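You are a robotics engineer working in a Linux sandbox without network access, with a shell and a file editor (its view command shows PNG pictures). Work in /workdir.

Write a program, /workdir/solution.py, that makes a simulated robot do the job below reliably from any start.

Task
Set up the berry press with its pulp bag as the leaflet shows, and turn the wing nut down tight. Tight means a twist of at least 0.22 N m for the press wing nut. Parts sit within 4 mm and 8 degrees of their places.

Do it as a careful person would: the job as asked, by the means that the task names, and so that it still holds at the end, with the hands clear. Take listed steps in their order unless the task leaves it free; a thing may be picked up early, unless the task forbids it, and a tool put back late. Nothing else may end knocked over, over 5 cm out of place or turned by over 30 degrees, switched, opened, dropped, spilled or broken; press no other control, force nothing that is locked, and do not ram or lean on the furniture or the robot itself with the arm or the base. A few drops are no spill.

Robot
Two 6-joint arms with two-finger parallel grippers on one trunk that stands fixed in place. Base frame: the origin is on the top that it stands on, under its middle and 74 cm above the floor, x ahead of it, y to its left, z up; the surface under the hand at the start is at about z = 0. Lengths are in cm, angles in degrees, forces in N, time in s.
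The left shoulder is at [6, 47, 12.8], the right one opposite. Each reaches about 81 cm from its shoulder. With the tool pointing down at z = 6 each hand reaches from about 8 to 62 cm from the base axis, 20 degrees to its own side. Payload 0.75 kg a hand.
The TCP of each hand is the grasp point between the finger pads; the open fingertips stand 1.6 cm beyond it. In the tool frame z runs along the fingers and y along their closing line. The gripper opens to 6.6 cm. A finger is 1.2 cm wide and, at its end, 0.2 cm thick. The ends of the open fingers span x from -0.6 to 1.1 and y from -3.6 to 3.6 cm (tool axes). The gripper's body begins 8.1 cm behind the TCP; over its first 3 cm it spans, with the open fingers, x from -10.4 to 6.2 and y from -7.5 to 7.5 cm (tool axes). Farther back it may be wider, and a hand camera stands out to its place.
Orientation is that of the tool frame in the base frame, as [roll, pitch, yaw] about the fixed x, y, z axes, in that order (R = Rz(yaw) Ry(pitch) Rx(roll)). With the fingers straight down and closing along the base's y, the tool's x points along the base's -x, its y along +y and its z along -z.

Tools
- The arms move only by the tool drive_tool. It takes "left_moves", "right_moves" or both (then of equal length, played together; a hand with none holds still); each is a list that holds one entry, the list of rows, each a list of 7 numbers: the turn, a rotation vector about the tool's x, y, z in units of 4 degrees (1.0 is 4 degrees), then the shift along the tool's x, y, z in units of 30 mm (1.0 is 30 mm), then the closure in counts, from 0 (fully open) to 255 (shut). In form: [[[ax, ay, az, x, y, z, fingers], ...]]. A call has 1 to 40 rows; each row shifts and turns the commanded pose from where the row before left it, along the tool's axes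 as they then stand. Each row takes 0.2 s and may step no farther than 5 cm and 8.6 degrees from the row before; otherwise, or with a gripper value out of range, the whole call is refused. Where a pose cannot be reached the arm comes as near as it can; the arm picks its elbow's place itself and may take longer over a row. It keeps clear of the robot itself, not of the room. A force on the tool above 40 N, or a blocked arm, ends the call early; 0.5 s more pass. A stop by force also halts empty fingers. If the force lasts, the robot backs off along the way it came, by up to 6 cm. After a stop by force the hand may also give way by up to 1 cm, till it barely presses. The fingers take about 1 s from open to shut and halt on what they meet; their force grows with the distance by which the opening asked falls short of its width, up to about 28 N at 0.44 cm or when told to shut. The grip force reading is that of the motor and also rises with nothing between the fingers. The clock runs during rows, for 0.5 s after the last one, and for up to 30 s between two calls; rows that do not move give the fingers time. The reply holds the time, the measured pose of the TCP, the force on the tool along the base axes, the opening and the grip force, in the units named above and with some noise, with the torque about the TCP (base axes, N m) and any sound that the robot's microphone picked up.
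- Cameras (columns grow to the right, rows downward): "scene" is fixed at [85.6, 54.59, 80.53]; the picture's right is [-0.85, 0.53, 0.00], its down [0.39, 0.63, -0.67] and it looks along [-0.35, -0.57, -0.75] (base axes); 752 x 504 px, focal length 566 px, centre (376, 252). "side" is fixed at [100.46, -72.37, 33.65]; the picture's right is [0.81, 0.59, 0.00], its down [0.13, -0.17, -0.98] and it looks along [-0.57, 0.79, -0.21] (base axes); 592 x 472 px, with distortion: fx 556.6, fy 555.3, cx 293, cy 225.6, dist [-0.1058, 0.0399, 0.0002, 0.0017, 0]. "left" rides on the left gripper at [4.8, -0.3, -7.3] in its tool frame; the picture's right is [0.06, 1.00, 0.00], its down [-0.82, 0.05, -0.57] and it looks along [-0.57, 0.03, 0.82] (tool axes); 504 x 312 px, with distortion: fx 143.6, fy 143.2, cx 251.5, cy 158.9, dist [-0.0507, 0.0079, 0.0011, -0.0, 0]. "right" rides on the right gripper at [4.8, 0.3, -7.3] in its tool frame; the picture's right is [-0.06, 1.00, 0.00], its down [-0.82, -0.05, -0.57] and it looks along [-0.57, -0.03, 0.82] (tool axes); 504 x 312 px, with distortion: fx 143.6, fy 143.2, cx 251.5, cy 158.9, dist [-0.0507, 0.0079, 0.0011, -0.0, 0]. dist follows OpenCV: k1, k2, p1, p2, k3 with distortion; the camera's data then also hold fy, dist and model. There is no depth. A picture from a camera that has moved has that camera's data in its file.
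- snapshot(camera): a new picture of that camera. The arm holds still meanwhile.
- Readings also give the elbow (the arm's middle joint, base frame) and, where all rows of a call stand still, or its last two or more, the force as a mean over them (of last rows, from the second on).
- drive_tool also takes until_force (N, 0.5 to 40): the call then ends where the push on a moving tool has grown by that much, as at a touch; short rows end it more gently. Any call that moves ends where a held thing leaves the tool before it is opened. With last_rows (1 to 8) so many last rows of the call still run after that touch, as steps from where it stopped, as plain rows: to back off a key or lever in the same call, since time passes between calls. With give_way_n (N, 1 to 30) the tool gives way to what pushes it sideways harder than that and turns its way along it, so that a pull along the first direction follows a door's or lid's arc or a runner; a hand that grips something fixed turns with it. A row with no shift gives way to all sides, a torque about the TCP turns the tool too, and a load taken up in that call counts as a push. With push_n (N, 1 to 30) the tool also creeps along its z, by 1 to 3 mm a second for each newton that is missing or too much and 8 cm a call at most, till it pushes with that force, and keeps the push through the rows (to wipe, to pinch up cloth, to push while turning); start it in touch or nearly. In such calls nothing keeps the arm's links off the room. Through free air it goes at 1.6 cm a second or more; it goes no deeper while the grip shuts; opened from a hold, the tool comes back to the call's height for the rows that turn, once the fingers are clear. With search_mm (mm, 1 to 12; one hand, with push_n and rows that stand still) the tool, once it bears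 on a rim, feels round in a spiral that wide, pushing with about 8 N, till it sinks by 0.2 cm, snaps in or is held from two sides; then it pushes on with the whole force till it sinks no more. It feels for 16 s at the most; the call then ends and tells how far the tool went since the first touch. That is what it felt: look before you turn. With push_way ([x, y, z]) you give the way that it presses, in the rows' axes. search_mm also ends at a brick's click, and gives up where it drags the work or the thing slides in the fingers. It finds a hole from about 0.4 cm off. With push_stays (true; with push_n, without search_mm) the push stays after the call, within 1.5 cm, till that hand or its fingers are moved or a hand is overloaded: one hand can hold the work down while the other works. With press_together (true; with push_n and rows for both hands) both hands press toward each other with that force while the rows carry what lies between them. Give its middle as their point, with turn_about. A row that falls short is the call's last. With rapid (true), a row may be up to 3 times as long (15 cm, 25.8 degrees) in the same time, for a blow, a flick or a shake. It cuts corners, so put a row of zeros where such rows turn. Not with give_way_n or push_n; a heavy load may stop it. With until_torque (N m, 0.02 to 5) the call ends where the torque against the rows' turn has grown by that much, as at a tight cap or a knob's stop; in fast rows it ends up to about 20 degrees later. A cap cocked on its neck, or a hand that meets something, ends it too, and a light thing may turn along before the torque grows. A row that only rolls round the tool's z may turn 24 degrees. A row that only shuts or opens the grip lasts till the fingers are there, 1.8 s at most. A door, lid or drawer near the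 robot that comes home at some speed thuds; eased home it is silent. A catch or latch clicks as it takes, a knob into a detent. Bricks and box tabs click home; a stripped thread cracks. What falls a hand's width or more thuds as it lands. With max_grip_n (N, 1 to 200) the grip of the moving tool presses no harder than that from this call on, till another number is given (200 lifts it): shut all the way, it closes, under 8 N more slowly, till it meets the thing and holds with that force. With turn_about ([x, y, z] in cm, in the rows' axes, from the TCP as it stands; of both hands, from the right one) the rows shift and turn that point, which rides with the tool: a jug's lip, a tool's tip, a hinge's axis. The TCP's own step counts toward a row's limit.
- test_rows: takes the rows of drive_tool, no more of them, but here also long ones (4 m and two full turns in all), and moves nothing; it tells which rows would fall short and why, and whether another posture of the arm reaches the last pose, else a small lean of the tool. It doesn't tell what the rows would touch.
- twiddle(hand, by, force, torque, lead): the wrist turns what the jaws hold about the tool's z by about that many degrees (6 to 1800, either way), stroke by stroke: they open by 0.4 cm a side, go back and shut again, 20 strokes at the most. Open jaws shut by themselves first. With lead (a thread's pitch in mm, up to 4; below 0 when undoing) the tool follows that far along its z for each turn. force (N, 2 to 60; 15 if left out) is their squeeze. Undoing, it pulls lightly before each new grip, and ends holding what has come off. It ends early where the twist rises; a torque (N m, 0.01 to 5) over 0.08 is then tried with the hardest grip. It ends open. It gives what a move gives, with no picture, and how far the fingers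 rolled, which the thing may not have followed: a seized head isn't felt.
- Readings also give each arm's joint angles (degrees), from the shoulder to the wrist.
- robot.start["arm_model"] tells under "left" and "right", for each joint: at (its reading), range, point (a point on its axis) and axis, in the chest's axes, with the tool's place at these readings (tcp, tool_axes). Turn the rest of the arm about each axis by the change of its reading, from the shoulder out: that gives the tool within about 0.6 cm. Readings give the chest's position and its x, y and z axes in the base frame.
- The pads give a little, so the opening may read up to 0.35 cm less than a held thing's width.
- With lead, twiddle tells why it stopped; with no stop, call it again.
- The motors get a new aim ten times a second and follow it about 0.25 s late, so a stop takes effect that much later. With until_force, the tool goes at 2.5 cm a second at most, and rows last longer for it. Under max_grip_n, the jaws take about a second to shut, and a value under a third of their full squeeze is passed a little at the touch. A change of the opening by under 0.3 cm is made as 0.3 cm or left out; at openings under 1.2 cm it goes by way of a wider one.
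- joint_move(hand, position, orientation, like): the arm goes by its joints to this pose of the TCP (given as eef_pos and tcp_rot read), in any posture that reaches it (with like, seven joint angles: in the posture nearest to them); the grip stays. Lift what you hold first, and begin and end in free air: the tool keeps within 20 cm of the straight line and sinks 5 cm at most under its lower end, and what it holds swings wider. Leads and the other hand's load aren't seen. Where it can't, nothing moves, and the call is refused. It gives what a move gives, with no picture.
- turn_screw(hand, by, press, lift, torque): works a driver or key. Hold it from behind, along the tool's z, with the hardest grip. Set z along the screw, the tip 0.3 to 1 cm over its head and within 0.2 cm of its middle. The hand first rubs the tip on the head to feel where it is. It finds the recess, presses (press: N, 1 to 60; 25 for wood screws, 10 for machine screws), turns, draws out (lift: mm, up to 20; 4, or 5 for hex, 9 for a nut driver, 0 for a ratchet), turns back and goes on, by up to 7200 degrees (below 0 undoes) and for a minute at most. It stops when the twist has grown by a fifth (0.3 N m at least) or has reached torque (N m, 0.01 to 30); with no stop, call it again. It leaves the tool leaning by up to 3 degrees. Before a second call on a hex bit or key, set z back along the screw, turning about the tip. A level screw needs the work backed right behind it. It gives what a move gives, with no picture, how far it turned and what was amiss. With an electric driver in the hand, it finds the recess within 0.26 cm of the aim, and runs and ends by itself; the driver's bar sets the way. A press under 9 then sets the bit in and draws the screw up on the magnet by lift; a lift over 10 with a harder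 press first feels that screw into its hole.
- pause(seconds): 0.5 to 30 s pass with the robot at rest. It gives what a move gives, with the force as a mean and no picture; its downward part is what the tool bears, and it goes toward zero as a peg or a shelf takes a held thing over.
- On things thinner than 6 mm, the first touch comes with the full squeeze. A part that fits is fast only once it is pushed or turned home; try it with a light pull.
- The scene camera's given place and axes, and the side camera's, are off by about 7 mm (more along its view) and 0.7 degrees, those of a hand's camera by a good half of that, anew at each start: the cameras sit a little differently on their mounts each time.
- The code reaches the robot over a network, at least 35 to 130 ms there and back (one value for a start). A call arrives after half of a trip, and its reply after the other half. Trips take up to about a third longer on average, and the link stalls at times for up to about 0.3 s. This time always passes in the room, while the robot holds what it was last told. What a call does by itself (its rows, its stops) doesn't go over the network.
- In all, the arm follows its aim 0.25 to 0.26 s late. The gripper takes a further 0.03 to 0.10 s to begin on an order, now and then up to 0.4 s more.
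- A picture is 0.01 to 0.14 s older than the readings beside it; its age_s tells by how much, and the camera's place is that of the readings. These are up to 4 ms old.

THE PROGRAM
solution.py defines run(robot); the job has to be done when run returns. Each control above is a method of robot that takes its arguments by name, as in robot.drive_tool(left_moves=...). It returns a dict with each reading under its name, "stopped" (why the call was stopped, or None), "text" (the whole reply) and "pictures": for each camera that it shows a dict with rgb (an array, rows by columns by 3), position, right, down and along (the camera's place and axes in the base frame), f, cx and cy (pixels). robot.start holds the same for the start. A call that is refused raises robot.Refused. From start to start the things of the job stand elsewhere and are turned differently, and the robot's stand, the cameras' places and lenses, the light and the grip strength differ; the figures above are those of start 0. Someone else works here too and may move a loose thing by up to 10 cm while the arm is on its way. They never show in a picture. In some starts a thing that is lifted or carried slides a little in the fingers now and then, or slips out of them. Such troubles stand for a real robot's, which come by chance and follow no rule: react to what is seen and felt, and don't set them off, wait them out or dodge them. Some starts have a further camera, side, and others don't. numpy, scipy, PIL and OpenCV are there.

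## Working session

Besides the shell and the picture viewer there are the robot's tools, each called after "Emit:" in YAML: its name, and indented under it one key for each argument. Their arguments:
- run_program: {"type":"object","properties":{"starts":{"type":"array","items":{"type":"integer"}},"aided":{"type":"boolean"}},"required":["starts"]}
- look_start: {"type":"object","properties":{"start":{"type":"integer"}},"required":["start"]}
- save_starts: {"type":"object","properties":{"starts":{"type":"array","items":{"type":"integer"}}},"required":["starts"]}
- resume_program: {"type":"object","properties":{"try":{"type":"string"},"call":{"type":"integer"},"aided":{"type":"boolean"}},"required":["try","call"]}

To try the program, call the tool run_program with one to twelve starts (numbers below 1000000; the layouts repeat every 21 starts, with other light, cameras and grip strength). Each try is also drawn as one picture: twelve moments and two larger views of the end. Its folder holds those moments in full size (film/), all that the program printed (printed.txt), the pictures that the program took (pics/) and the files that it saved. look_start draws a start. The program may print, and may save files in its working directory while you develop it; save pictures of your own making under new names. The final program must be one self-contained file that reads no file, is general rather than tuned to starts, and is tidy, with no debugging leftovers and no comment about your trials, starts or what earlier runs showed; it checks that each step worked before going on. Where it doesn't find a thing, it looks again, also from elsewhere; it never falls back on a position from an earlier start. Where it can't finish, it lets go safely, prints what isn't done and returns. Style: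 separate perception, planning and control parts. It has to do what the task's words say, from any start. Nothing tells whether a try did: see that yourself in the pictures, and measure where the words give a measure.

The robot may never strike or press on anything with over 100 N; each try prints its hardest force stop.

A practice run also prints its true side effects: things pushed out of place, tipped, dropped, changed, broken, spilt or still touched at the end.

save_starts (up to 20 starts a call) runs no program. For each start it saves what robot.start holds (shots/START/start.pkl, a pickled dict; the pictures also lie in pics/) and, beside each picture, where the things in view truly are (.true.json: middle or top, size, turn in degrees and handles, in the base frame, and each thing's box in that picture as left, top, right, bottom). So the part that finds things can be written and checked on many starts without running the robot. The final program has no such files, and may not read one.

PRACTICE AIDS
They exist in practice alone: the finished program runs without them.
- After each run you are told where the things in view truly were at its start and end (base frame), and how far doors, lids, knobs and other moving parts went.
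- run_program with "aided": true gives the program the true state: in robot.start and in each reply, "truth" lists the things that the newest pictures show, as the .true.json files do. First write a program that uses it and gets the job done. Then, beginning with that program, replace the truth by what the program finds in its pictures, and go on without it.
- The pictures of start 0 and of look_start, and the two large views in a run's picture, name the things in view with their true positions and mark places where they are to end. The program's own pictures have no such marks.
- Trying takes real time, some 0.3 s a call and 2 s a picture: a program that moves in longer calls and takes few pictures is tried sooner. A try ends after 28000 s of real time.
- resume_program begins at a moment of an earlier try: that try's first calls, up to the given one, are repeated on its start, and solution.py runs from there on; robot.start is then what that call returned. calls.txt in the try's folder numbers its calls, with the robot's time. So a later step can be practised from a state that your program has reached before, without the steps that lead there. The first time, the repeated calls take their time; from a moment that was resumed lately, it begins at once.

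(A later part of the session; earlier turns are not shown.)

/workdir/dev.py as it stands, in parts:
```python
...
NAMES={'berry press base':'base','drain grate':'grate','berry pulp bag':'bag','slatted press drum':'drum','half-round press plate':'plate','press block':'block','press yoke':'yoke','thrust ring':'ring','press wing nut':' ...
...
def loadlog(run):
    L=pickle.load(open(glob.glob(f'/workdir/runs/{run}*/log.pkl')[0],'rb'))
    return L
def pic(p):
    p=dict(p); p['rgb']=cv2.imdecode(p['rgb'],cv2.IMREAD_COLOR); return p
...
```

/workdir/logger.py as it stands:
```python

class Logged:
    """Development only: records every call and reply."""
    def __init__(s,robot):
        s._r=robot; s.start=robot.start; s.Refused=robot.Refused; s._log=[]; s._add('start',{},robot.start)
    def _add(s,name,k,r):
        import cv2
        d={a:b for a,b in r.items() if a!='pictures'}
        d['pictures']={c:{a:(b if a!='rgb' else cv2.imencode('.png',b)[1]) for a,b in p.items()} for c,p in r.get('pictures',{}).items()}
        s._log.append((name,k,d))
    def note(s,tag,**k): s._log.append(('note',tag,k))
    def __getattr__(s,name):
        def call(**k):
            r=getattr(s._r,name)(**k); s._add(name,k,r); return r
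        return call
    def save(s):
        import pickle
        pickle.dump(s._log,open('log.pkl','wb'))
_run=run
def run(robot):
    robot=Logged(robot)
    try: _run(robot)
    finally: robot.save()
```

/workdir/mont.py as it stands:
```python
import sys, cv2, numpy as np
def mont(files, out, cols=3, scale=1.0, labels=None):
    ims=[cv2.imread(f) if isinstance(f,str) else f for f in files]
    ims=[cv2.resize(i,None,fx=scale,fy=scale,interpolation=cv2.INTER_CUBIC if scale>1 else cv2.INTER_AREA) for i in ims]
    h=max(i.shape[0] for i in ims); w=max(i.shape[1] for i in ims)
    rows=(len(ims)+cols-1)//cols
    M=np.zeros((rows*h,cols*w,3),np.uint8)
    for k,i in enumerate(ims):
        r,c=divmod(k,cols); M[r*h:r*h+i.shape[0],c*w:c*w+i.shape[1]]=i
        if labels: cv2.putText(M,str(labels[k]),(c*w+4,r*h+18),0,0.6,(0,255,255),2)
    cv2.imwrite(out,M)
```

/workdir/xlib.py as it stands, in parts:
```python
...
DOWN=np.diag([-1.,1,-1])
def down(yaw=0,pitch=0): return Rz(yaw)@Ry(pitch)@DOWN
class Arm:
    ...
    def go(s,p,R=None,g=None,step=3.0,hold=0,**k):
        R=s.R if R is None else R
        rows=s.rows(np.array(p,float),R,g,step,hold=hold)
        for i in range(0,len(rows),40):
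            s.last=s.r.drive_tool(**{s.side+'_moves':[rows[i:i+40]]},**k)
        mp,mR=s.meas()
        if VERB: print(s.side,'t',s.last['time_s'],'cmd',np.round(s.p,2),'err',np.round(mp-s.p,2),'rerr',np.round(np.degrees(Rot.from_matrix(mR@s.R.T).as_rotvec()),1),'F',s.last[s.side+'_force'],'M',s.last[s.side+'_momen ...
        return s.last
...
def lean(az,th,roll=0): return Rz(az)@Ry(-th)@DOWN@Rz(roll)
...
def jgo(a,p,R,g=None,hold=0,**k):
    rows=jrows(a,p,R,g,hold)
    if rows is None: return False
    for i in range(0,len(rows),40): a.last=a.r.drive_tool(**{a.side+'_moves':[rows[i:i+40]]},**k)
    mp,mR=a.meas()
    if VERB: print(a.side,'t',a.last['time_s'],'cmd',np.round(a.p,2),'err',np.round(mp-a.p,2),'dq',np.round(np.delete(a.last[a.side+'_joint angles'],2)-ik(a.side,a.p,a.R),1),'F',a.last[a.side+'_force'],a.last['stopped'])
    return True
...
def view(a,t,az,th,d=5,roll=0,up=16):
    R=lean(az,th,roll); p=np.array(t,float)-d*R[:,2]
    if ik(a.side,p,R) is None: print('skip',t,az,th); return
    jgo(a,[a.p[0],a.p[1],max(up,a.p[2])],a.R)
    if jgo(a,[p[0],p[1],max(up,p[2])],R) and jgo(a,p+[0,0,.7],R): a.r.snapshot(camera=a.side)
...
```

```bash
cd /workdir && cat ex3.py ex4.py t5.py t6.py; cat shots/0/pics/*scene*.true.json | head -c 2500
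```

```text
def run(robot):
    rng=np.random.default_rng(int(robot.start['pictures']['scene']['f']))
    L=Arm(robot,'left'); R=Arm(robot,'right')
    for a in (L,R): a.p=a.p+[0,0,0.8]; a.R=DOWN.copy()
    jgo(R,[35,-45,28],down(0)); jgo(L,[35,45,28],down(0))
    robot.snapshot(camera='scene')
    for a,s in ((R,-1),(L,1)):
        jgo(a,[45,s*30,24],lean(-s*30,20))
        n=0
        while n<32:
            p=np.array([rng.uniform(38,60),s*rng.uniform(-2,32),rng.uniform(13,26)])
            if n%2: p[:2]=np.array([40.2,-1.3])+rng.normal(0,2,2); p[2]=rng.uniform(23,26)
            if np.hypot(p[0]-40,p[1]+1)<16 and p[2]<23: continue
            az=np.degrees(np.arctan2(p[1]-s*47,p[0]-6))+rng.uniform(-60,60); th=rng.uniform(0,55)
            Rm=lean(az,th); w=p-20*Rm[:,2]; q=ik(a.side,p,Rm)
            if q is None or w[0]<26 or q[2]<20 or q[4]>120 or q[4]<15: continue
            jgo(a,[a.p[0],a.p[1],max(a.p[2],23)],a.R) if a.p[2]<23 else None
            if p[2]<23 and not jgo(a,[p[0],p[1],23],Rm): continue
            if jgo(a,p,Rm,hold=1): robot.note('cmd',side=a.side,p=a.p,R=a.R); robot.snapshot(camera=a.side); n+=1
        jgo(a,[a.p[0],a.p[1],max(a.p[2],23)],a.R)
        jgo(a,[42,s*24,24],lean(-s*30,0))
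        for g in (0,64,128,192,230,255,0):
            a.go(a.p,g=g,hold=3); robot.note('fingers',side=a.side,g=g); robot.snapshot(camera=a.side)
        jgo(a,[35,s*45,28],down(0))
def run(robot):
    L=Arm(robot,'left'); R=Arm(robot,'right')
    L.go(L.p+[0,20,0])
    r=sync(R,[42,-12,26],lean(50,40)); open('t.txt','w').write(r['text'])
    a=R; p0=np.array([40.,-2,24]); R0=lean(53,40)
    def rec(tag): robot.note(tag,p=a.p.copy(),R=a.R.copy(),qc=ik(a.side,a.p,a.R),q=qm(a),m=a.meas(),F=a.last[a.side+'_force'],M=a.last[a.side+'_moment'])
    jgo(a,p0+[0,0,3],R0); jgo(a,p0,R0); rec('start')
    e=Rz(53)
    for name,d in (('z',e[:,2]),('rad',e[:,0]),('tan',e[:,1])):
        for s in [1]*10+[-1]*20+[1]*10:
            a.go(a.p+0.2*s*d); rec(name)
    rng=np.random.default_rng(0)
    amp=np.array([.6,1.5,1.2,1,.8,1.2])
    for mode in ('plain','dither','dither2'):
      for k in range(8):
        d=rng.normal(0,1,3); d*=3/np.linalg.norm(d); d[0]=min(d[0],1.5); d[1]=min(d[1],1.5)
        jgo(a,p0+d,R0); jgo(a,p0,R0)
        if mode!='plain':
            q0=ik(a.side,p0,R0); rows=[]
            for g in ([1,-.85,.7,-.55,.4,-.25,0] if mode=='dither' else [1,1,-.85,-.85,.7,.7,-.55,-.55,.4,.4,0]): rows+=a.rows(*fk(a.side,q0+g*amp*[1,1,-1,1,1,1]),step=4.9,ang=8.5)
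            a.last=robot.drive_tool(right_moves=[rows])
        rec(mode)
    # is the base fixed?
    sync(a,[36,-12,14],lean(53,20)); a.go(a.p,g=255,hold=1)
    jgo(a,[40.2,-12,12],lean(53,20)); jgo(a,[40.2,-12,4.9],lean(53,20)); rec('pre')
    r=a.go([40.2,-6,4.9],step=0.3,until_force=15); rec('push'); open('t.txt','a').write(r['text'])
    r=robot.snapshot(camera='scene'); print([t for t in r['truth'] if 'base' in t['name']])
    a.go(a.p+[0,-2,0]); rec('back'); a.go(a.p+[0,0,10]); rec('up')
from dev import *
def tool_cal(L,side):
    Es=[]
    for i,e in enumerate(L):
        if e[0]=='note' and e[1]=='fingers' and e[2]['side']==side and e[2]['g']<200:
            r=L[i-1][2]; v=View(pic(L[i+1][2]['pictures'][side]),information(.3,.4)); v.T=v.prior=inv(read_tool(r,side))@v.T
            fit([v],fingers(r[side+'_gripper_width']),blurs=(10,8,6,4,3,2,1)); Es.append(twist_between(v.prior,v.T))
    return moved(v.prior,np.median(Es,0))
def agree(O): return sum(o.pull(1.0)[2].sum() for o in O)/max(1,sum(len(o.local) for o in O))
out={}
for run in ('006_start0','006_start21','006_start42'):
    L=loadlog(run); mount={s:tool_cal(L,s) for s in ('left','right')}; rec=[]; last={'left':np.zeros(6),'right':np.zeros(6)}
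    tr={}
    for i,e in enumerate(L):
        if e[0]!='note':
            cnt={}
            for t in e[2].get('truth',[]):
                key=t['name']+str(round(t['yaw'])) if t['name'][-5:] in('plate','block') else t['name']; tr[key]=t
        if e[0]=='note' and e[1]=='cmd':
            side=e[2]['side']; r=L[i-1][2]; T=read_tool(r,side)
            B=[mk(k,Tt) for t in tr.values() for k,Tt in [truth_pose(t)] if k!='nut']
            v=View(pic(L[i+1][2]['pictures'][side]),information(1,4)); v.prior=T@mount[side]; best=None
            for d in [last[side]]+[np.r_[0,0,0,np.radians(a)] for a in ([0,0,0],[0,4,0],[0,-4,0],[4,0,0],[-4,0,0])]:
                v.T=moved(v.prior,d)
                for bl in ((8,5),(3,2,1.2,.7)):
                    F=fingers(6.7,v.T@inv(mount[side]),(False,False)); O=fit([v],B+F,blurs=bl,most=150)
                a=agree(O)
                if best is None or a>best[0]: best=(a,v.T)
                if a>0.5: break
            v.T=best[1]; last[side]=twist_between(v.prior,v.T) if best[0]>.45 else last[side]
            Tt=v.T@inv(mount[side]); v.own=fingers(6.7,Tt,(False,False))
            rec.append(dict(side=side,v=v,B=B,read=T,true=Tt,q=np.delete(r[side+'_joint angles'],2),cmd=pose(e[2]['p'],e[2]['R']),a=best[0],mount=mount[side]))
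    out[run]=rec
    for side in mount:
        E=np.array([np.r_[twist_between(r['read'],r['true'])*[1,1,1,57.3,57.3,57.3],r['a']] for r in rec if r['side']==side]); print(run,side,np.median(E,0),E.std(0))
pickle.dump(out,open('tmp/cal.pkl','wb'))
for r in out['006_start21'][:20]: print(r['q'],twist_between(r['read'],r['true'])*[1,1,1,57.3,57.3,57.3],round(r['a'],2))
mont([draw(r['v'],r['B']+r['v'].own,2,(0,0,504,220)) for r in out['006_start21'][0:48:8]],'tmp/a.png',2)
from dev import *
import xlib
out=pickle.load(open('tmp/cal.pkl','rb'))
def jac(side,q):
    T=pose(*xlib.fk(side,q)); return np.stack([twist_between(T,pose(*xlib.fk(side,q+0.01*e)))/0.01 for e in np.eye(6)],1)
def design(r,mode):
    side,q=r['side'],r['q']; J=jac(side,q); R=r['read'][:3,:3]
    cols=[]; sg=[]
    if 'j' in mode: cols.append(J); sg+=[1.5]*6
    if 't' in mode: cols.append(np.kron(np.eye(2),R)*[1,1,1,.01745,.01745,.01745]); sg+=[.3]*3+[2]*3
    if 'b' in mode:
        A=np.eye(6); d=r['read'][:3,3]-xlib.SH[side]; A[:3,3:]=np.cross(np.eye(3),d).T; cols.append(A*[1,1,1,.01745,.01745,.01745]); sg+=[.3]*3+[.5]*3
    if 'g' in mode: cols.append(J*(J[2]/1.0)); sg+=[1,1,1,3,3,3]
    if 'f' in mode:
        qc=xlib.ik(side,r['cmd'][:3,3],r['cmd'][:3,:3]); cols.append(J*(q-qc)); sg+=[.3]*6
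    if 'l' in mode: cols.append(J*(q-[40,20,70,0,70,0])/50); sg+=[1]*6
    return np.hstack(cols),np.array(sg)
W=1/np.r_[.1,.1,.1,.004,.004,.004]
for mode in ('j','t','jt','jtg','jtb','jtf','jtl','jtbgfl'):
    res=[]
    for run,rec in out.items():
        for side in ('left','right'):
            rr=[r for r in rec if r['side']==side and r['a']>0.64 and np.sqrt(np.trace(r['v'].covariance[:3,:3]))<0.12]
            A=np.vstack([design(r,mode)[0]*W[:,None] for r in rr]); sg=design(rr[0],mode)[1]; b=np.concatenate([twist_between(r['read'],r['true'])*W for r in rr])
            x=np.linalg.solve(A.T@A+np.diag(1/sg**2),A.T@b); e=((b-A@x).reshape(-1,6)/W)*[1,1,1,57.3,57.3,57.3]; res.append(e)
            if mode in('jt','jtg'): print('   ',run[-7:],side,len(rr),x)
    print(mode,np.vstack(res).std(0))
{"time_s": 0.0, "things": [{"name": "berry press base", "centre": [40.2, -1.3, 9.3], "size": [15.8, 15.8, 16.8], "yaw": 87.0, "tilt": 0, "foot_top_z": [0.9, 17.7], "box": [389, 178, 475, 274]}, {"name": "drain grate", "centre": [53.1, -13.5, 2.2], "size": [10.5, 10.5, 2.6], "yaw": 87.0, "tilt": 0, "foot_top_z": [0.9, 3.5], "box": [312, 213, 366, 254]}, {"name": "berry pulp bag", "centre": [51.0, -31.5, 2.9], "size": [10.0, 10.0, 4.0], "yaw": 25.0, "tilt": 0, "foot_top_z": [0.9, 4.9], "box": [281, 150, 330, 192]}, {"name": "slatted press drum", "centre": [35.6, -22.1, 4.4], "size": [12.4, 12.4, 7.0], "yaw": 87.0, "tilt": 0, "foot_top_z": [0.9, 7.9], "box": [361, 133, 422, 197]}, {"name": "half-round press plate", "centre": [33.9, 16.0, 2.5], "size": [10.4, 5.1, 3.2], "yaw": 87.0, "tilt": 0, "foot_top_z": [0.9, 4.1], "box": [488, 268, 537, 322]}, {"name": "press block", "centre": [39.5, 25.0, 1.9], "size": [1.8, 9.0, 2.0], "yaw": 89.0, "tilt": 0, "foot_top_z": [0.9, 2.9], "box":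 [502, 324, 554, 363]}, {"name": "half-round press plate", "centre": [52.3, 15.6, 2.5], "size": [10.4, 5.1, 3.2], "yaw": 103.0, "tilt": 0, "foot_top_z": [0.9, 4.1], "box": [396, 314, 451, 370]}, {"name": "press block", "centre": [29.7, 29.8, 1.9], "size": [1.8, 9.0, 2.0], "yaw": -81.0, "tilt": 0, "foot_top_z": [0.9, 2.9], "box": [571, 316, 616, 360]}, {"name": "press yoke", "centre": [57.2, -2.7, 2.2], "size": [7.6, 3.6, 2.5], "yaw": 30.0, "tilt": 0, "foot_top_z": [0.9, 3.4], "box": [328, 257, 367, 298]}, {"name": "thrust ring", "centre": [41.1, 31.1, 1.4], "size": [3.2, 3.2, 1.0], "yaw": -81.0, "tilt": 0, "foot_top_z": [0.9, 1.9], "box": [536, 368, 558, 389]}, {"name": "press wing nut", "centre": [50.6, 34.9, 1.7], "size": [6.6, 2.6, 2.8], "yaw": -98.0, "tilt": 10, "foot_top_z": [-0.3, 3.6], "box": [502, 405, 532, 452]}, {"name": "leaflet", "centre": [18.3, -0.2, 14.2], "size": [42.0, 19.3, 26.5], "yaw": 87.0, "tilt": 0, "foot_top_z": [0.9, 27.4], "box": [427, 31, 675, 299]}, {"name": "project board", "centre": [34.7, -1.0, 0.5], "size": [68.0, 53.0, 0.9], "yaw": 87.0, "tilt": 0, "foot_top_z": [0.0, 0.9], "box": [261, 113, 694, 457]}]}
```

```bash
cd /workdir && export OMP_NUM_THREADS=1 && cat > t8.py <<'E'
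from dev import *
rows=[]
for n in range(21):
    seen={}
    for f in glob.glob(f'shots/{n}/pics/*scene*.true.json'):
        T=json.load(open(f))['things']
    s=''
    for t in T:
        k=NAMES[t['name']]
        if k in('leaflet','board'): continue
        s+=f" {k[:2]}({t['centre'][0]:.0f},{t['centre'][1]:.0f}"+(f",{t['yaw']:.0f}" if k in('base','plate','block','yoke','nut') else '')+(f" t{t['tilt']}" if t['tilt']>2 else '')+')'
    print(n,s)
E
python t8.py; cat ex2.py
```

```text
0  ba(40,-1,87) gr(53,-14) ba(51,-32) dr(36,-22) pl(34,16,87) bl(40,25,89) pl(52,16,103) bl(30,30,-81) yo(57,-3,30) ri(41,31) nu(51,35,-98 t10)
1  ba(51,1,97) gr(62,-12) ba(63,-32 t10) dr(50,-20) pl(42,17,97) bl(46,27,99) pl(65,21,-29) bl(46,36,4 t9) yo(60,32,-145) ri(53,15) nu(36,33,107)
2  ba(40,-0,84) gr(52,-13) ba(48,-36) dr(34,-21) pl(35,17,84) bl(41,26,86) pl(45,35,-102 t8) bl(58,20,90) yo(47,17,-101) ri(59,-1) nu(56,34,-76 t12)
3  ba(41,1,93) gr(55,-10) ba(60,-25) dr(41,-25) pl(33,17,93) bl(37,27,95) pl(43,18,-87) bl(26,30,19) yo(54,21,-6) ri(63,-0 t22) nu(59,27,161)
4  ba(41,-2,91) gr(55,-13) ba(58,-28) dr(38,-23) pl(34,15,91) bl(39,24,93) pl(44,15,-89) bl(58,23,91) yo(60,17,-136) ri(55,-3) nu(55,28,173)
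5  ba(43,-5,98) gr(62,-13) ba(62,-34) dr(43,-26) pl(34,11,98) bl(37,21,100) pl(44,12,-82) bl(36,28,-92) yo(58,28,-80) ri(64,14) nu(47,25,17)
6  ba(43,-4,83) gr(60,-6) ba(51,-34) dr(37,-25) pl(38,14,83) bl(45,22,85) pl(48,12,-97) bl(35,27,-163) yo(62,21,19) ri(54,26) nu(64,7,-122)
7  ba(43,-2,87) gr(58,-15) ba(53,-37) dr(38,-23) pl(37,15,87) bl(42,24,89) pl(50,15,113) bl(34,27,5) yo(61,18,-47) ri(65,3 t25) nu(54,34,40 t90)
8  ba(41,-3,85) gr(53,-16) ba(51,-37) dr(36,-24) pl(39,16,14) bl(41,23,87) pl(63,21,81) bl(32,28,-95) yo(60,10,59) ri(59,-4) nu(55,29,-31)
9  ba(43,1,93) gr(60,-2) ba(57,-33 t11) dr(41,-20) pl(35,18,93) bl(39,29,-63) pl(52,24,91) bl(61,31,-154) yo(52,37,-166 t15) ri(57,14) nu(62,14,86)
10  ba(46,-2,83) gr(61,-9) ba(57,-35) dr(40,-22) pl(41,16,83) bl(47,24,85) pl(51,14,-97) bl(44,31,69) yo(62,6,-126) ri(68,24) nu(60,30,125)
11  ba(45,-0,89) gr(63,-4) ba(56,-30) dr(41,-21) pl(38,17,89) bl(43,26,91) pl(48,17,-91) bl(38,34,34) yo(61,15,-165) ri(62,33) nu(60,23,-45)
12  ba(43,-3,89) gr(56,-14) ba(59,-29) dr(40,-28) pl(36,14,89) bl(32,24,99) pl(45,30,-16) bl(58,19,-169) yo(60,-3,-176) ri(50,9) nu(57,28,171)
13  ba(39,-1,87) gr(52,-13) ba(50,-31) dr(35,-22) pl(33,16,87) bl(38,25,89) pl(43,16,-93) bl(39,30,85) yo(55,12,137) ri(60,0) nu(59,31,-107)
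14  ba(46,-4,85) gr(62,-8) ba(61,-36) dr(42,-25) pl(40,14,85) bl(42,22,91) pl(50,13,-95) bl(44,30,180) yo(64,8,-118) ri(49,-15) nu(62,29,17)
15  ba(40,0,83) gr(56,-12) ba(52,-32) dr(36,-23) pl(35,18,83) bl(38,28,-122) pl(45,17,-97) bl(65,30,178) yo(56,18,152) ri(55,-2) nu(55,32,-65)
16  ba(42,1,94) gr(60,-10) ba(58,-31) dr(41,-19) pl(34,17,94) bl(38,27,96) pl(45,19,-65) bl(35,35,135 t13) yo(61,17,-94) ri(55,1) nu(60,36,-79)
17  ba(43,0,95) gr(58,-10) ba(56,-32) dr(42,-20) pl(35,17,95) bl(39,26,97) pl(45,18,-85) bl(36,33,-61) yo(62,17,-97) ri(62,4) nu(28,30,-74)
18  ba(43,4,93) gr(61,0) ba(58,-28) dr(42,-16) pl(35,21,93) bl(29,30,93) pl(45,21,-87) bl(47,38,136) yo(55,22,-142) ri(46,30) nu(60,38,-99)
19  ba(42,3,96) gr(60,3) ba(58,-19) dr(41,-18) pl(34,19,96) bl(38,29,98) pl(44,20,-84) bl(45,36,-8) yo(56,24,-153) ri(58,14) nu(55,37,-121)
20  ba(46,-3,84) gr(63,-7) ba(55,-34) dr(41,-24) pl(41,14,84) bl(47,23,86) pl(51,14,-96) bl(39,26,160) yo(63,27,-24) ri(67,21) nu(47,27,-3)
def run(robot):
    L=Arm(robot,'left'); R=Arm(robot,'right')
    for a in (L,R): a.p=a.p+[0,0,0.7]; a.R=DOWN.copy()
    jgo(R,[40,-35,22],down(0))
    jgo(L,[36,20,25],down(-60))
    jgo(L,[34,20,22],down(-180))
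    for p in ([29,11,8],[28,13,8.5],[27,6,13.5]):
        jgo(L,[p[0],p[1],18],down(-180)); jgo(L,p,down(-180)); robot.snapshot(camera='left')
    jgo(L,[34,20,22],down(-180))
    for az,th,d in [(-90,0,4),(0,0,4),(13,35,4),(-77,35,6),(-167,20,4)]: view(L,[52.3,15.6,3.5],az,th,d)
    for az,th,d in [(-8,0,4),(-8,35,4),(-98,30,5)]: view(L,[50.6,34.9,3],az,th,d)
    for az,th,d in [(-8,0,3.5),(-40,35,5)]: view(L,[41.1,31.1,2],az,th,d)
    jgo(L,[40,30,22],lean(-40,30))
    view(L,[40.2,-1.3,6],-54,40,14,up=20)
    view(L,[40.2,-1.3,17],-54,50,6,up=20)
    jgo(L,[40,30,22],lean(-40,30))
    for az,th,d in [(30,0,4),(30,40,6)]: view(R,[51,-31.5,5],az,th,d)
    for az,th,d in [(40,10,5),(40,40,6)]: view(R,[53.1,-13.5,3],az,th,d)
    for az,th,d in [(30,30,5),(100,45,5)]: view(R,[57.2,-2.7,3],az,th,d)
    for az,th,d in [(40,0,6),(40,35,10)]: view(R,[35.6,-22.1,8],az,th,d,up=18)
    jgo(R,[40,-25,24],lean(40,30))
    view(R,[40.2,-1.3,6],54,40,14,up=20)
    view(R,[40.2,-1.3,17],54,50,6,up=20)
    robot.snapshot(camera='side')
```

View /workdir/start0/pics/000_side.png

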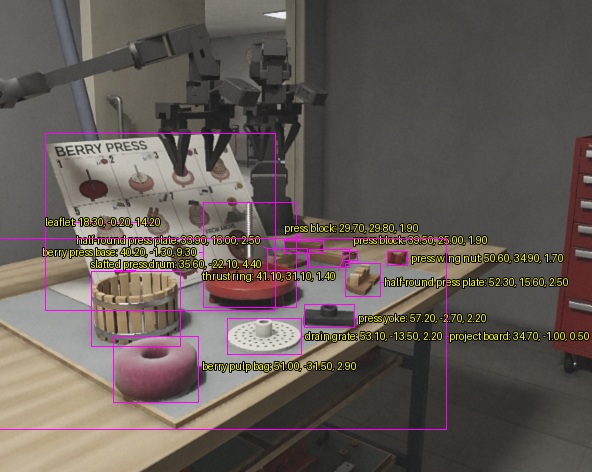

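```bash
cd /workdir && cat > ex2.py <<'E'
def run(robot):
    L=Arm(robot,'left'); R=Arm(robot,'right')
    for a in (L,R): a.p=a.p+[0,0,0.7]; a.R=DOWN.copy()
    jgo(R,[40,-35,22],down(0))
    jgo(L,[42,24,24],down(-30))
    for g in (0,64,128,192,0):
        L.go(L.p,g=g,hold=3); robot.note('fingers',side='left',g=g); robot.snapshot(camera='left')
    jgo(R,[42,-24,24],down(30))
    for g in (0,64,128,192,0):
        R.go(R.p,g=g,hold=3); robot.note('fingers',side='right',g=g); robot.snapshot(camera='right')
    jgo(L,[36,20,25],down(-60))
    jgo(L,[36,20,22],down(-180))
    for p in ([32,11,9],[31,6,15.5]):
        jgo(L,[p[0],p[1],20],down(-180)); jgo(L,p,down(-180)); robot.snapshot(camera='left')
    jgo(L,[36,20,22],down(-180))
    for az,th,d in [(-90,0,4),(0,0,4),(13,35,4),(-77,35,6),(-167,20,4)]: view(L,[52.3,15.6,3.5],az,th,d)
    for az,th,d in [(-8,0,4),(-8,35,4),(-8,60,3),(-98,30,5),(-50,50,3)]: view(L,[50.6,34.9,3],az,th,d)
    for az,th,d in [(-8,0,3.5),(-40,35,5)]: view(L,[41.1,31.1,2],az,th,d)
    jgo(L,[40,30,22],lean(-40,30))
    view(L,[40.2,-1.3,6],-54,40,14,up=20)
    view(L,[40.2,-1.3,7],-74,60,10,up=20)
    view(L,[40.2,-1.3,17],-54,50,6,up=20)
    view(L,[40.2,-1.3,16],-54,80,3,up=20)
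    jgo(L,[40,30,22],lean(-40,30))
    for az,th,d in [(30,0,4),(30,40,6),(30,60,8)]: view(R,[51,-31.5,5],az,th,d)
    for az,th,d in [(40,10,5),(40,40,6)]: view(R,[53.1,-13.5,3],az,th,d)
    for az,th,d in [(30,30,5),(100,45,5)]: view(R,[57.2,-2.7,3],az,th,d)
    for az,th,d in [(40,0,6),(40,35,10)]: view(R,[35.6,-22.1,8],az,th,d,up=18)
    jgo(R,[40,-25,24],lean(40,30))
    view(R,[40.2,-1.3,6],54,40,14,up=20)
    view(R,[40.2,-1.3,17],54,50,6,up=20)
    robot.snapshot(camera='side')
E
cat xlib.py ex2.py logger.py > solution.py
```

```text
(no output)
```

Emit:
run_program:
  starts: [0]
  aided: true

```text
start 0: the program ran to its end; ended at 158 s after 133 calls; force stops 0; side effects: none; picture: runs/008_start0/film.png
truly, at the start (base frame, cm): berry press base middle [40.2, -1.3, 9.3], turned 87.0 degrees; drain grate middle [53.1, -13.5, 2.2], turned 87.0 degrees; berry pulp bag middle [51.0, -31.5, 2.9], turned 25.0 degrees; slatted press drum middle [35.6, -22.1, 4.4], turned 87.0 degrees; half-round press plate middle [33.9, 16.0, 2.5], turned 87.0 degrees; press block middle [39.5, 25.0, 1.9], turned 89.0 degrees; half-round press plate middle [52.3, 15.6, 2.5], turned 103.0 degrees; press block middle [29.7, 29.8, 1.9], turned -81.0 degrees; press yoke middle [57.2, -2.7, 2.2], turned 30.0 degrees; thrust ring middle [41.1, 31.1, 1.4], turned -81.0 degrees; press wing nut middle [50.6, 34.9, 1.7], turned -98.0 degrees; leaflet middle [18.3, -0.2, 14.2], turned 87.0 degrees; project board middle [34.7, -1.0, 0.5], turned 87.0 degrees
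truly, at the end (base frame, cm): berry press base middle [40.2, -1.3, 9.3], turned 87.0 degrees; drain grate middle [53.1, -13.5, 2.2], turned 87.0 degrees; berry pulp bag middle [51.0, -31.5, 2.9], turned 25.0 degrees; slatted press drum middle [35.6, -22.1, 4.4], turned 87.0 degrees; half-round press plate middle [33.9, 16.0, 2.5], turned 87.0 degrees; press block middle [39.5, 25.0, 1.9], turned 89.0 degrees; half-round press plate middle [52.3, 15.6, 2.5], turned 103.0 degrees; press block middle [29.7, 29.8, 1.9], turned -81.0 degrees; press yoke middle [57.2, -2.7, 2.2], turned 30.0 degrees; thrust ring middle [41.1, 31.1, 1.4], turned -81.0 degrees; press wing nut middle [50.6, 34.9, 1.7], turned -98.0 degrees; project board middle [34.7, -1.0, 0.5], turned 87.0 degrees; leaflet middle [18.3, -0.2, 14.2], turned 87.0 degrees
skip [52.3, 15.6, 3.5] -167 20
LIMIT [  55.13181195   12.01044551  113.49119224 -177.41235757   25.52244596
  177.86113581]
skip [57.2, -2.7, 3] 100 45
```

```bash
cd /workdir && export OMP_NUM_THREADS=1 && cat > t8.py <<'E'
from dev import *
L=loadlog('008')
P=[(i,pic(list(e[2]['pictures'].values())[0])) for i,e in enumerate(L) if e[0]=='snapshot']
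print(len(P))
ims=[p['rgb'][:,:,::-1] for i,p in P]
mont([cv2.resize(im[0:200,110:400],None,fx=1.8,fy=1.8,interpolation=cv2.INTER_CUBIC) for im in ims[10:26]],'tmp/a.png',4,labels=list(range(10,26)))
mont([cv2.resize(im[0:200,110:400],None,fx=1.8,fy=1.8,interpolation=cv2.INTER_CUBIC) for im in ims[26:-1]],'tmp/b.png',4,labels=list(range(26,50)))
E
python t8.py
```

```text
37
```

View /workdir/tmp/a.png

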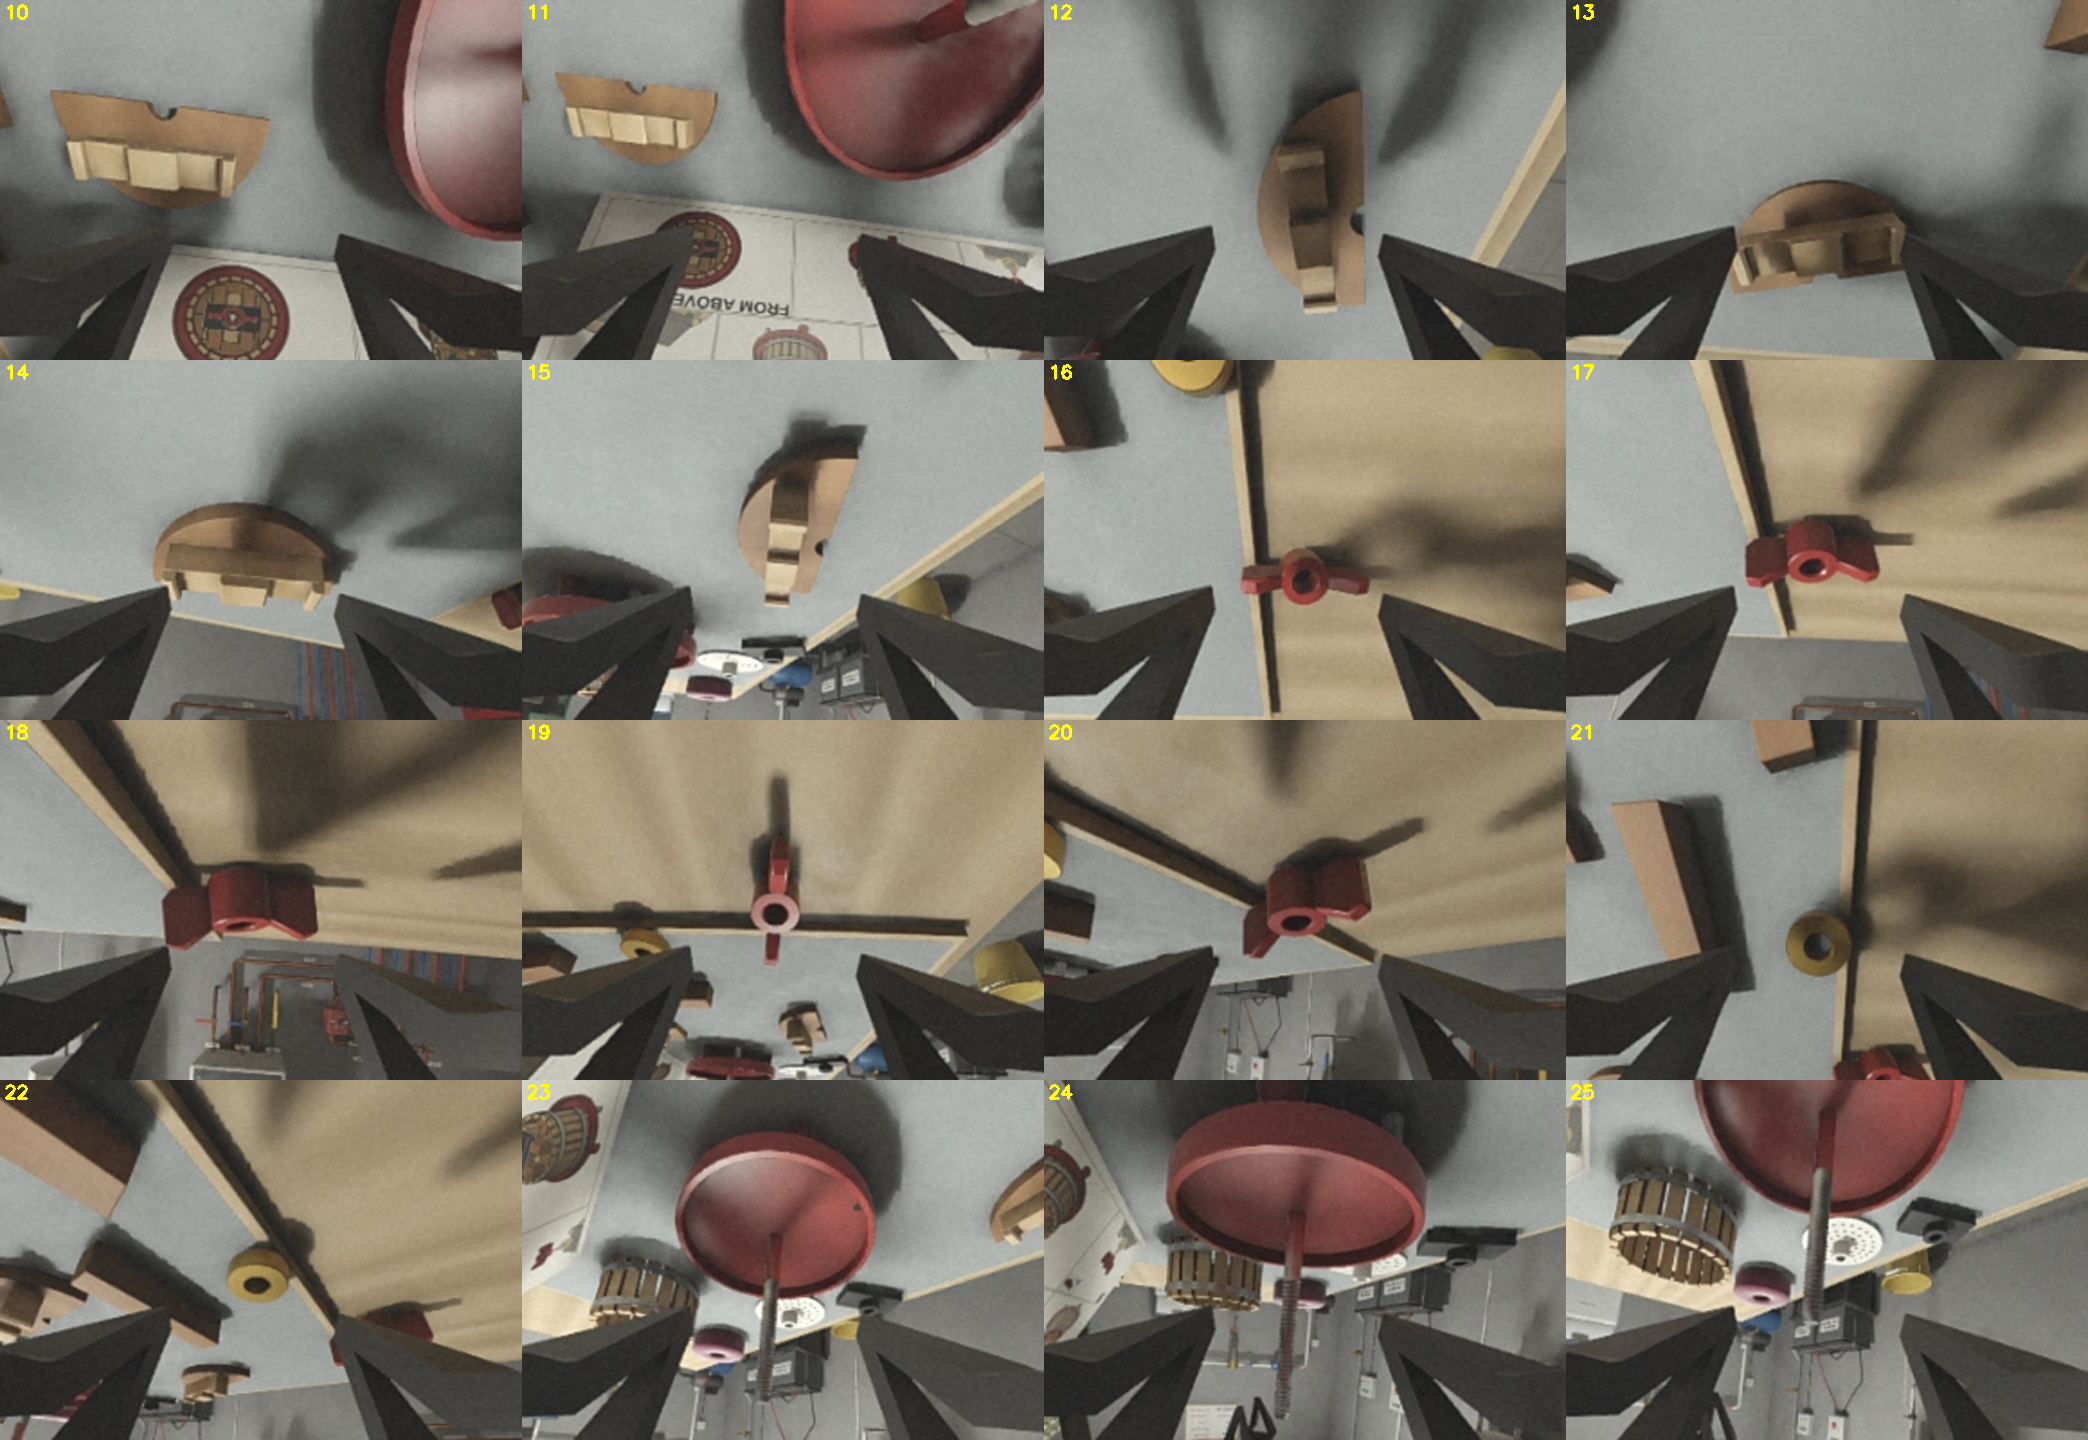

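View /workdir/tmp/b.png

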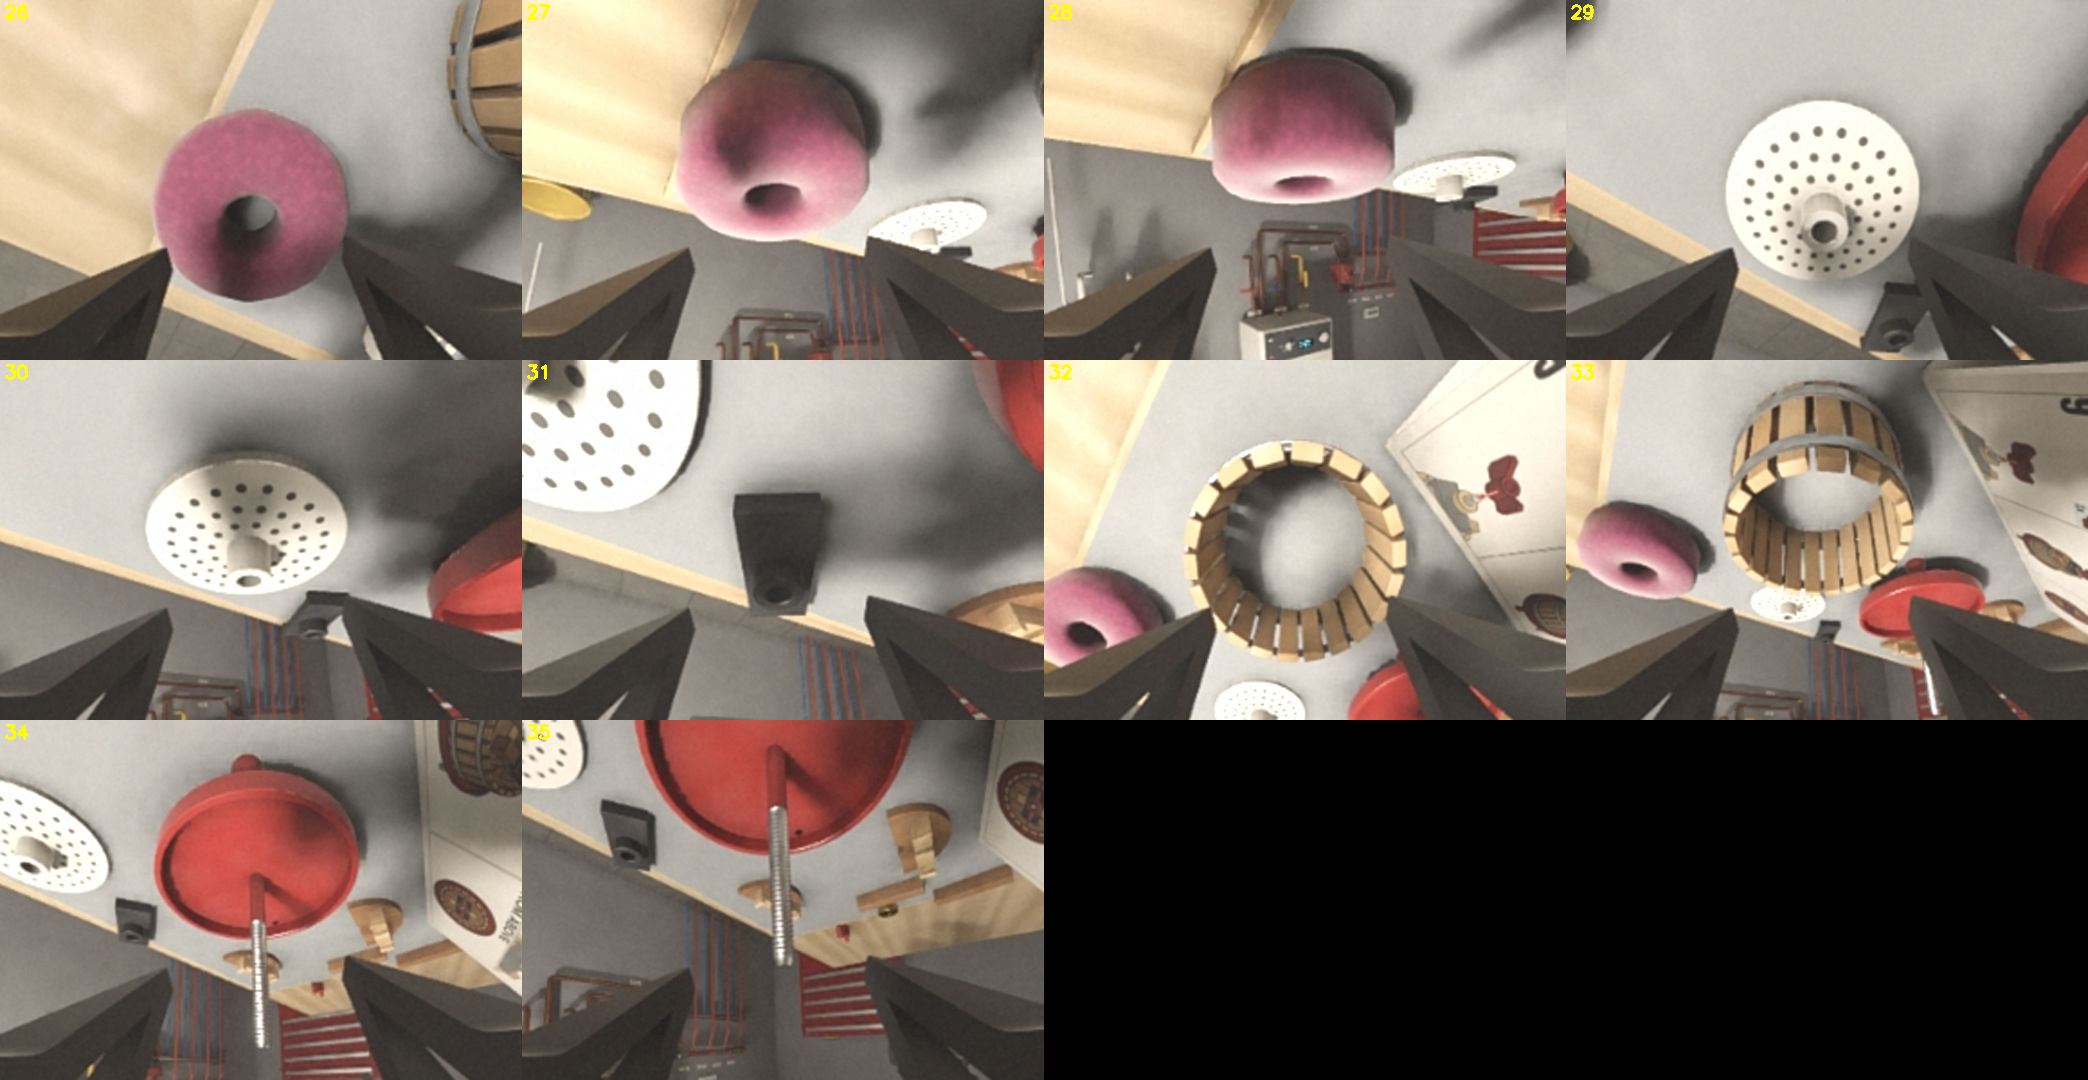

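```bash
cd /workdir && export OMP_NUM_THREADS=1 && cat > t8.py <<'E'
from dev import *
L=loadlog('008')
P=[(i,pic(list(e[2]['pictures'].values())[0])) for i,e in enumerate(L) if e[0]=='snapshot']
ims=[p['rgb'][:,:,::-1] for i,p in P]
def c(k,x,y,w=110,h=80,g=1.5): return cv2.resize(cv2.convertScaleAbs(ims[k][y-h//2:y+h//2,x-w//2:x+w//2],alpha=g),(660,480),interpolation=cv2.INTER_CUBIC)[::-1,::-1]
mont([c(16,255,120),c(17,248,108),c(18,243,102),c(19,252,98),c(20,257,100),c(22,253,108),c(31,253,108,g=2.5),c(24,325,92,55,40,g=2.5),c(35,255,120,55,40,g=1)],'tmp/a.png',3)
E
python t8.py; cat t7.py; python t7.py | head -150
```

```text
from dev import *
import xlib
def jac(side,q):
    T=pose(*xlib.fk(side,q)); return np.stack([twist_between(T,pose(*xlib.fk(side,q+0.01*e)))/0.01 for e in np.eye(6)],1)
def grav(side,q):
    # heights of elbow, wrist, tcp derivative per rad (m)
    def h(q):
        p,R=xlib.fk(side,q); w=p-20*R[:,2]; e=xlib.Ry(q[1])@np.array([6,0,30.]); return np.array([e[2],w[2],p[2],R[2,0]*10])
    return np.stack([(h(q+.01*e)-h(q))/.01*57.3/100 for e in np.eye(6)])
for run in ('006_start0','006_start21','006_start42'):
  L=loadlog(run)
  for side in ('left','right'):
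    D=[]; r0=L[0][2]
    T=read_tool(r0,side); T=pose(T[:3,3]+[0,0,.8],DOWN); qprev=np.delete(r0[side+'_joint angles'],2)
    for name,k,r in L[1:]:
        if name=='drive_tool' and side+'_moves' in k:
            for row in k[side+'_moves'][0]: T=T@pose(np.array(row[3:6])*3,exp_rot(np.radians(np.array(row[:3])*4)))
            qc=xlib.ik(side,T[:3,3],T[:3,:3]); q=np.delete(r[side+'_joint angles'],2); J=jac(side,q)*57.3
            tau=J[:3].T@np.array(r[side+'_force'])/100+J[3:].T@np.array(r[side+'_moment'])
            D.append((q-qc,q-qprev,tau,grav(side,q),len(k[side+'_moves'][0]))); qprev=q
    dq,mv,tau,G,n=map(np.array,zip(*D))
    s=f'{run[-7:]} {side}'
    for j in range(6):
        m=np.abs(mv[:,j])>1.0
        A=np.c_[np.ones(m.sum()),np.sign(mv[m,j]),mv[m,j]/n[m],G[m,j]]; x=np.linalg.solve(A.T@A+1e-3*np.eye(7),A.T@dq[m,j]); 
        A2=np.c_[np.ones(len(dq)),tau[:,j],G[:,j]]; y=np.linalg.solve(A2.T@A2+1e-3*np.eye(6),A2.T@dq[:,j])
        if run!='006_start42': print(s,j,x,'rms %.2f'%(A@x-dq[m,j]).std(),'| deg/Nm',y[:2],'rms %.2f'%(A2@y-dq[:,j]).std(),'|tau| %.2f'%np.median(np.abs(tau[m,j])))
_start0 left 0 [ 0.04 -0.2   0.02  0.   -0.   -0.    0.  ] rms 0.11 | deg/Nm [0.09 0.01] rms 0.18 |tau| 0.64
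_start0 left 1 [ 0.04 -0.77  0.01  1.57 -0.98 -1.88 -0.44] rms 0.25 | deg/Nm [-7.55 -0.03] rms 0.54 |tau| 1.17
_start0 left 2 [ 2.94 -0.71  0.01  0.    6.6   1.09  0.34] rms 0.32 | deg/Nm [-0.09  0.2 ] rms 0.39 |tau| 2.95
_start0 left 3 [ 0.21 -0.17 -0.03  0.    0.   -1.19  0.94] rms 0.30 | deg/Nm [ 0.21 -0.45] rms 0.29 |tau| 0.16
_start0 left 4 [-0.03 -0.08 -0.05  0.    0.   -2.37 -2.39] rms 0.31 | deg/Nm [-0.05 -0.05] rms 0.34 |tau| 2.00
_start0 left 5 [-0.4  -0.42  0.    0.    0.   -0.   -4.33] rms 0.32 | deg/Nm [-0.39  4.04] rms 0.29 |tau| 0.09
_start0 right 0 [-0.02 -0.27  0.06  0.   -0.   -0.    0.  ] rms 0.12 | deg/Nm [0.01 0.08] rms 0.17 |tau| 0.53
_start0 right 1 [-0.64 -0.65 -0.06  1.52 -5.42  0.79  2.17] rms 0.23 | deg/Nm [-5.48  0.07] rms 0.61 |tau| 0.71
_start0 right 2 [ 1.52 -0.41 -0.02  0.    7.54 -2.59 -6.22] rms 0.40 | deg/Nm [-0.77  0.13] rms 0.43 |tau| 3.16
_start0 right 3 [ 0.32 -0.06 -0.07  0.    0.   -4.42 -1.71] rms 0.30 | deg/Nm [ 0.32 -0.23] rms 0.33 |tau| 0.25
_start0 right 4 [ 0.22 -0.06 -0.03  0.    0.   -2.41  3.6 ] rms 0.28 | deg/Nm [ 0.26 -0.01] rms 0.31 |tau| 2.11
_start0 right 5 [-0.7  -0.27 -0.04  0.    0.    0.    9.43] rms 0.35 | deg/Nm [-0.7   3.54] rms 0.41 |tau| 0.07
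start21 left 0 [ 0.19 -0.17  0.01  0.   -0.   -0.    0.  ] rms 0.18 | deg/Nm [0.23 0.01] rms 0.20 |tau| 0.46
start21 left 1 [ 1.4  -0.91  0.12 -7.25  6.88 -3.31 -1.61] rms 0.27 | deg/Nm [-0.83  0.07] rms 0.62 |tau| 0.61
start21 left 2 [ 0.63 -0.5  -0.04  0.   -4.3   3.28  3.62] rms 0.52 | deg/Nm [-2.09  0.14] rms 0.61 |tau| 3.00
start21 left 3 [-0.02 -0.15  0.01  0.    0.    1.02  5.95] rms 0.26 | deg/Nm [-0.05  0.06] rms 0.25 |tau| 0.22
start21 left 4 [-0.43 -0.18 -0.01  0.    0.   -3.82 -2.18] rms 0.33 | deg/Nm [-0.46 -0.  ] rms 0.39 |tau| 2.03
start21 left 5 [-0.11 -0.23 -0.01  0.    0.    0.   -1.25] rms 0.33 | deg/Nm [-0.1   2.54] rms 0.33 |tau| 0.08
start21 right 0 [-0.01 -0.31  0.04  0.   -0.   -0.   -0.  ] rms 0.15 | deg/Nm [0.06 0.03] rms 0.25 |tau| 0.88
start21 right 1 [  8.17  -0.95   0.08 -33.15  24.34   2.84   7.08] rms 0.41 | deg/Nm [6.47 0.09] rms 0.76 |tau| 0.59
start21 right 2 [-21.5   -0.64   0.08   0.   -66.28  -6.4  -10.97] rms 0.68 | deg/Nm [-23.9    0.18] rms 0.64 |tau| 2.67
start21 right 3 [ 0.21 -0.04 -0.06  0.   -0.   -5.81 -2.68] rms 0.17 | deg/Nm [ 0.22 -0.13] rms 0.23 |tau| 0.27
start21 right 4 [ 0.22 -0.03 -0.05  0.    0.    0.58  6.25] rms 0.65 | deg/Nm [ 0.1  -0.04] rms 0.60 |tau| 1.91
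start21 right 5 [-0.63 -0.33 -0.03  0.    0.   -0.   19.29] rms 0.41 | deg/Nm [-0.63  3.76] rms 0.46 |tau| 0.07
```

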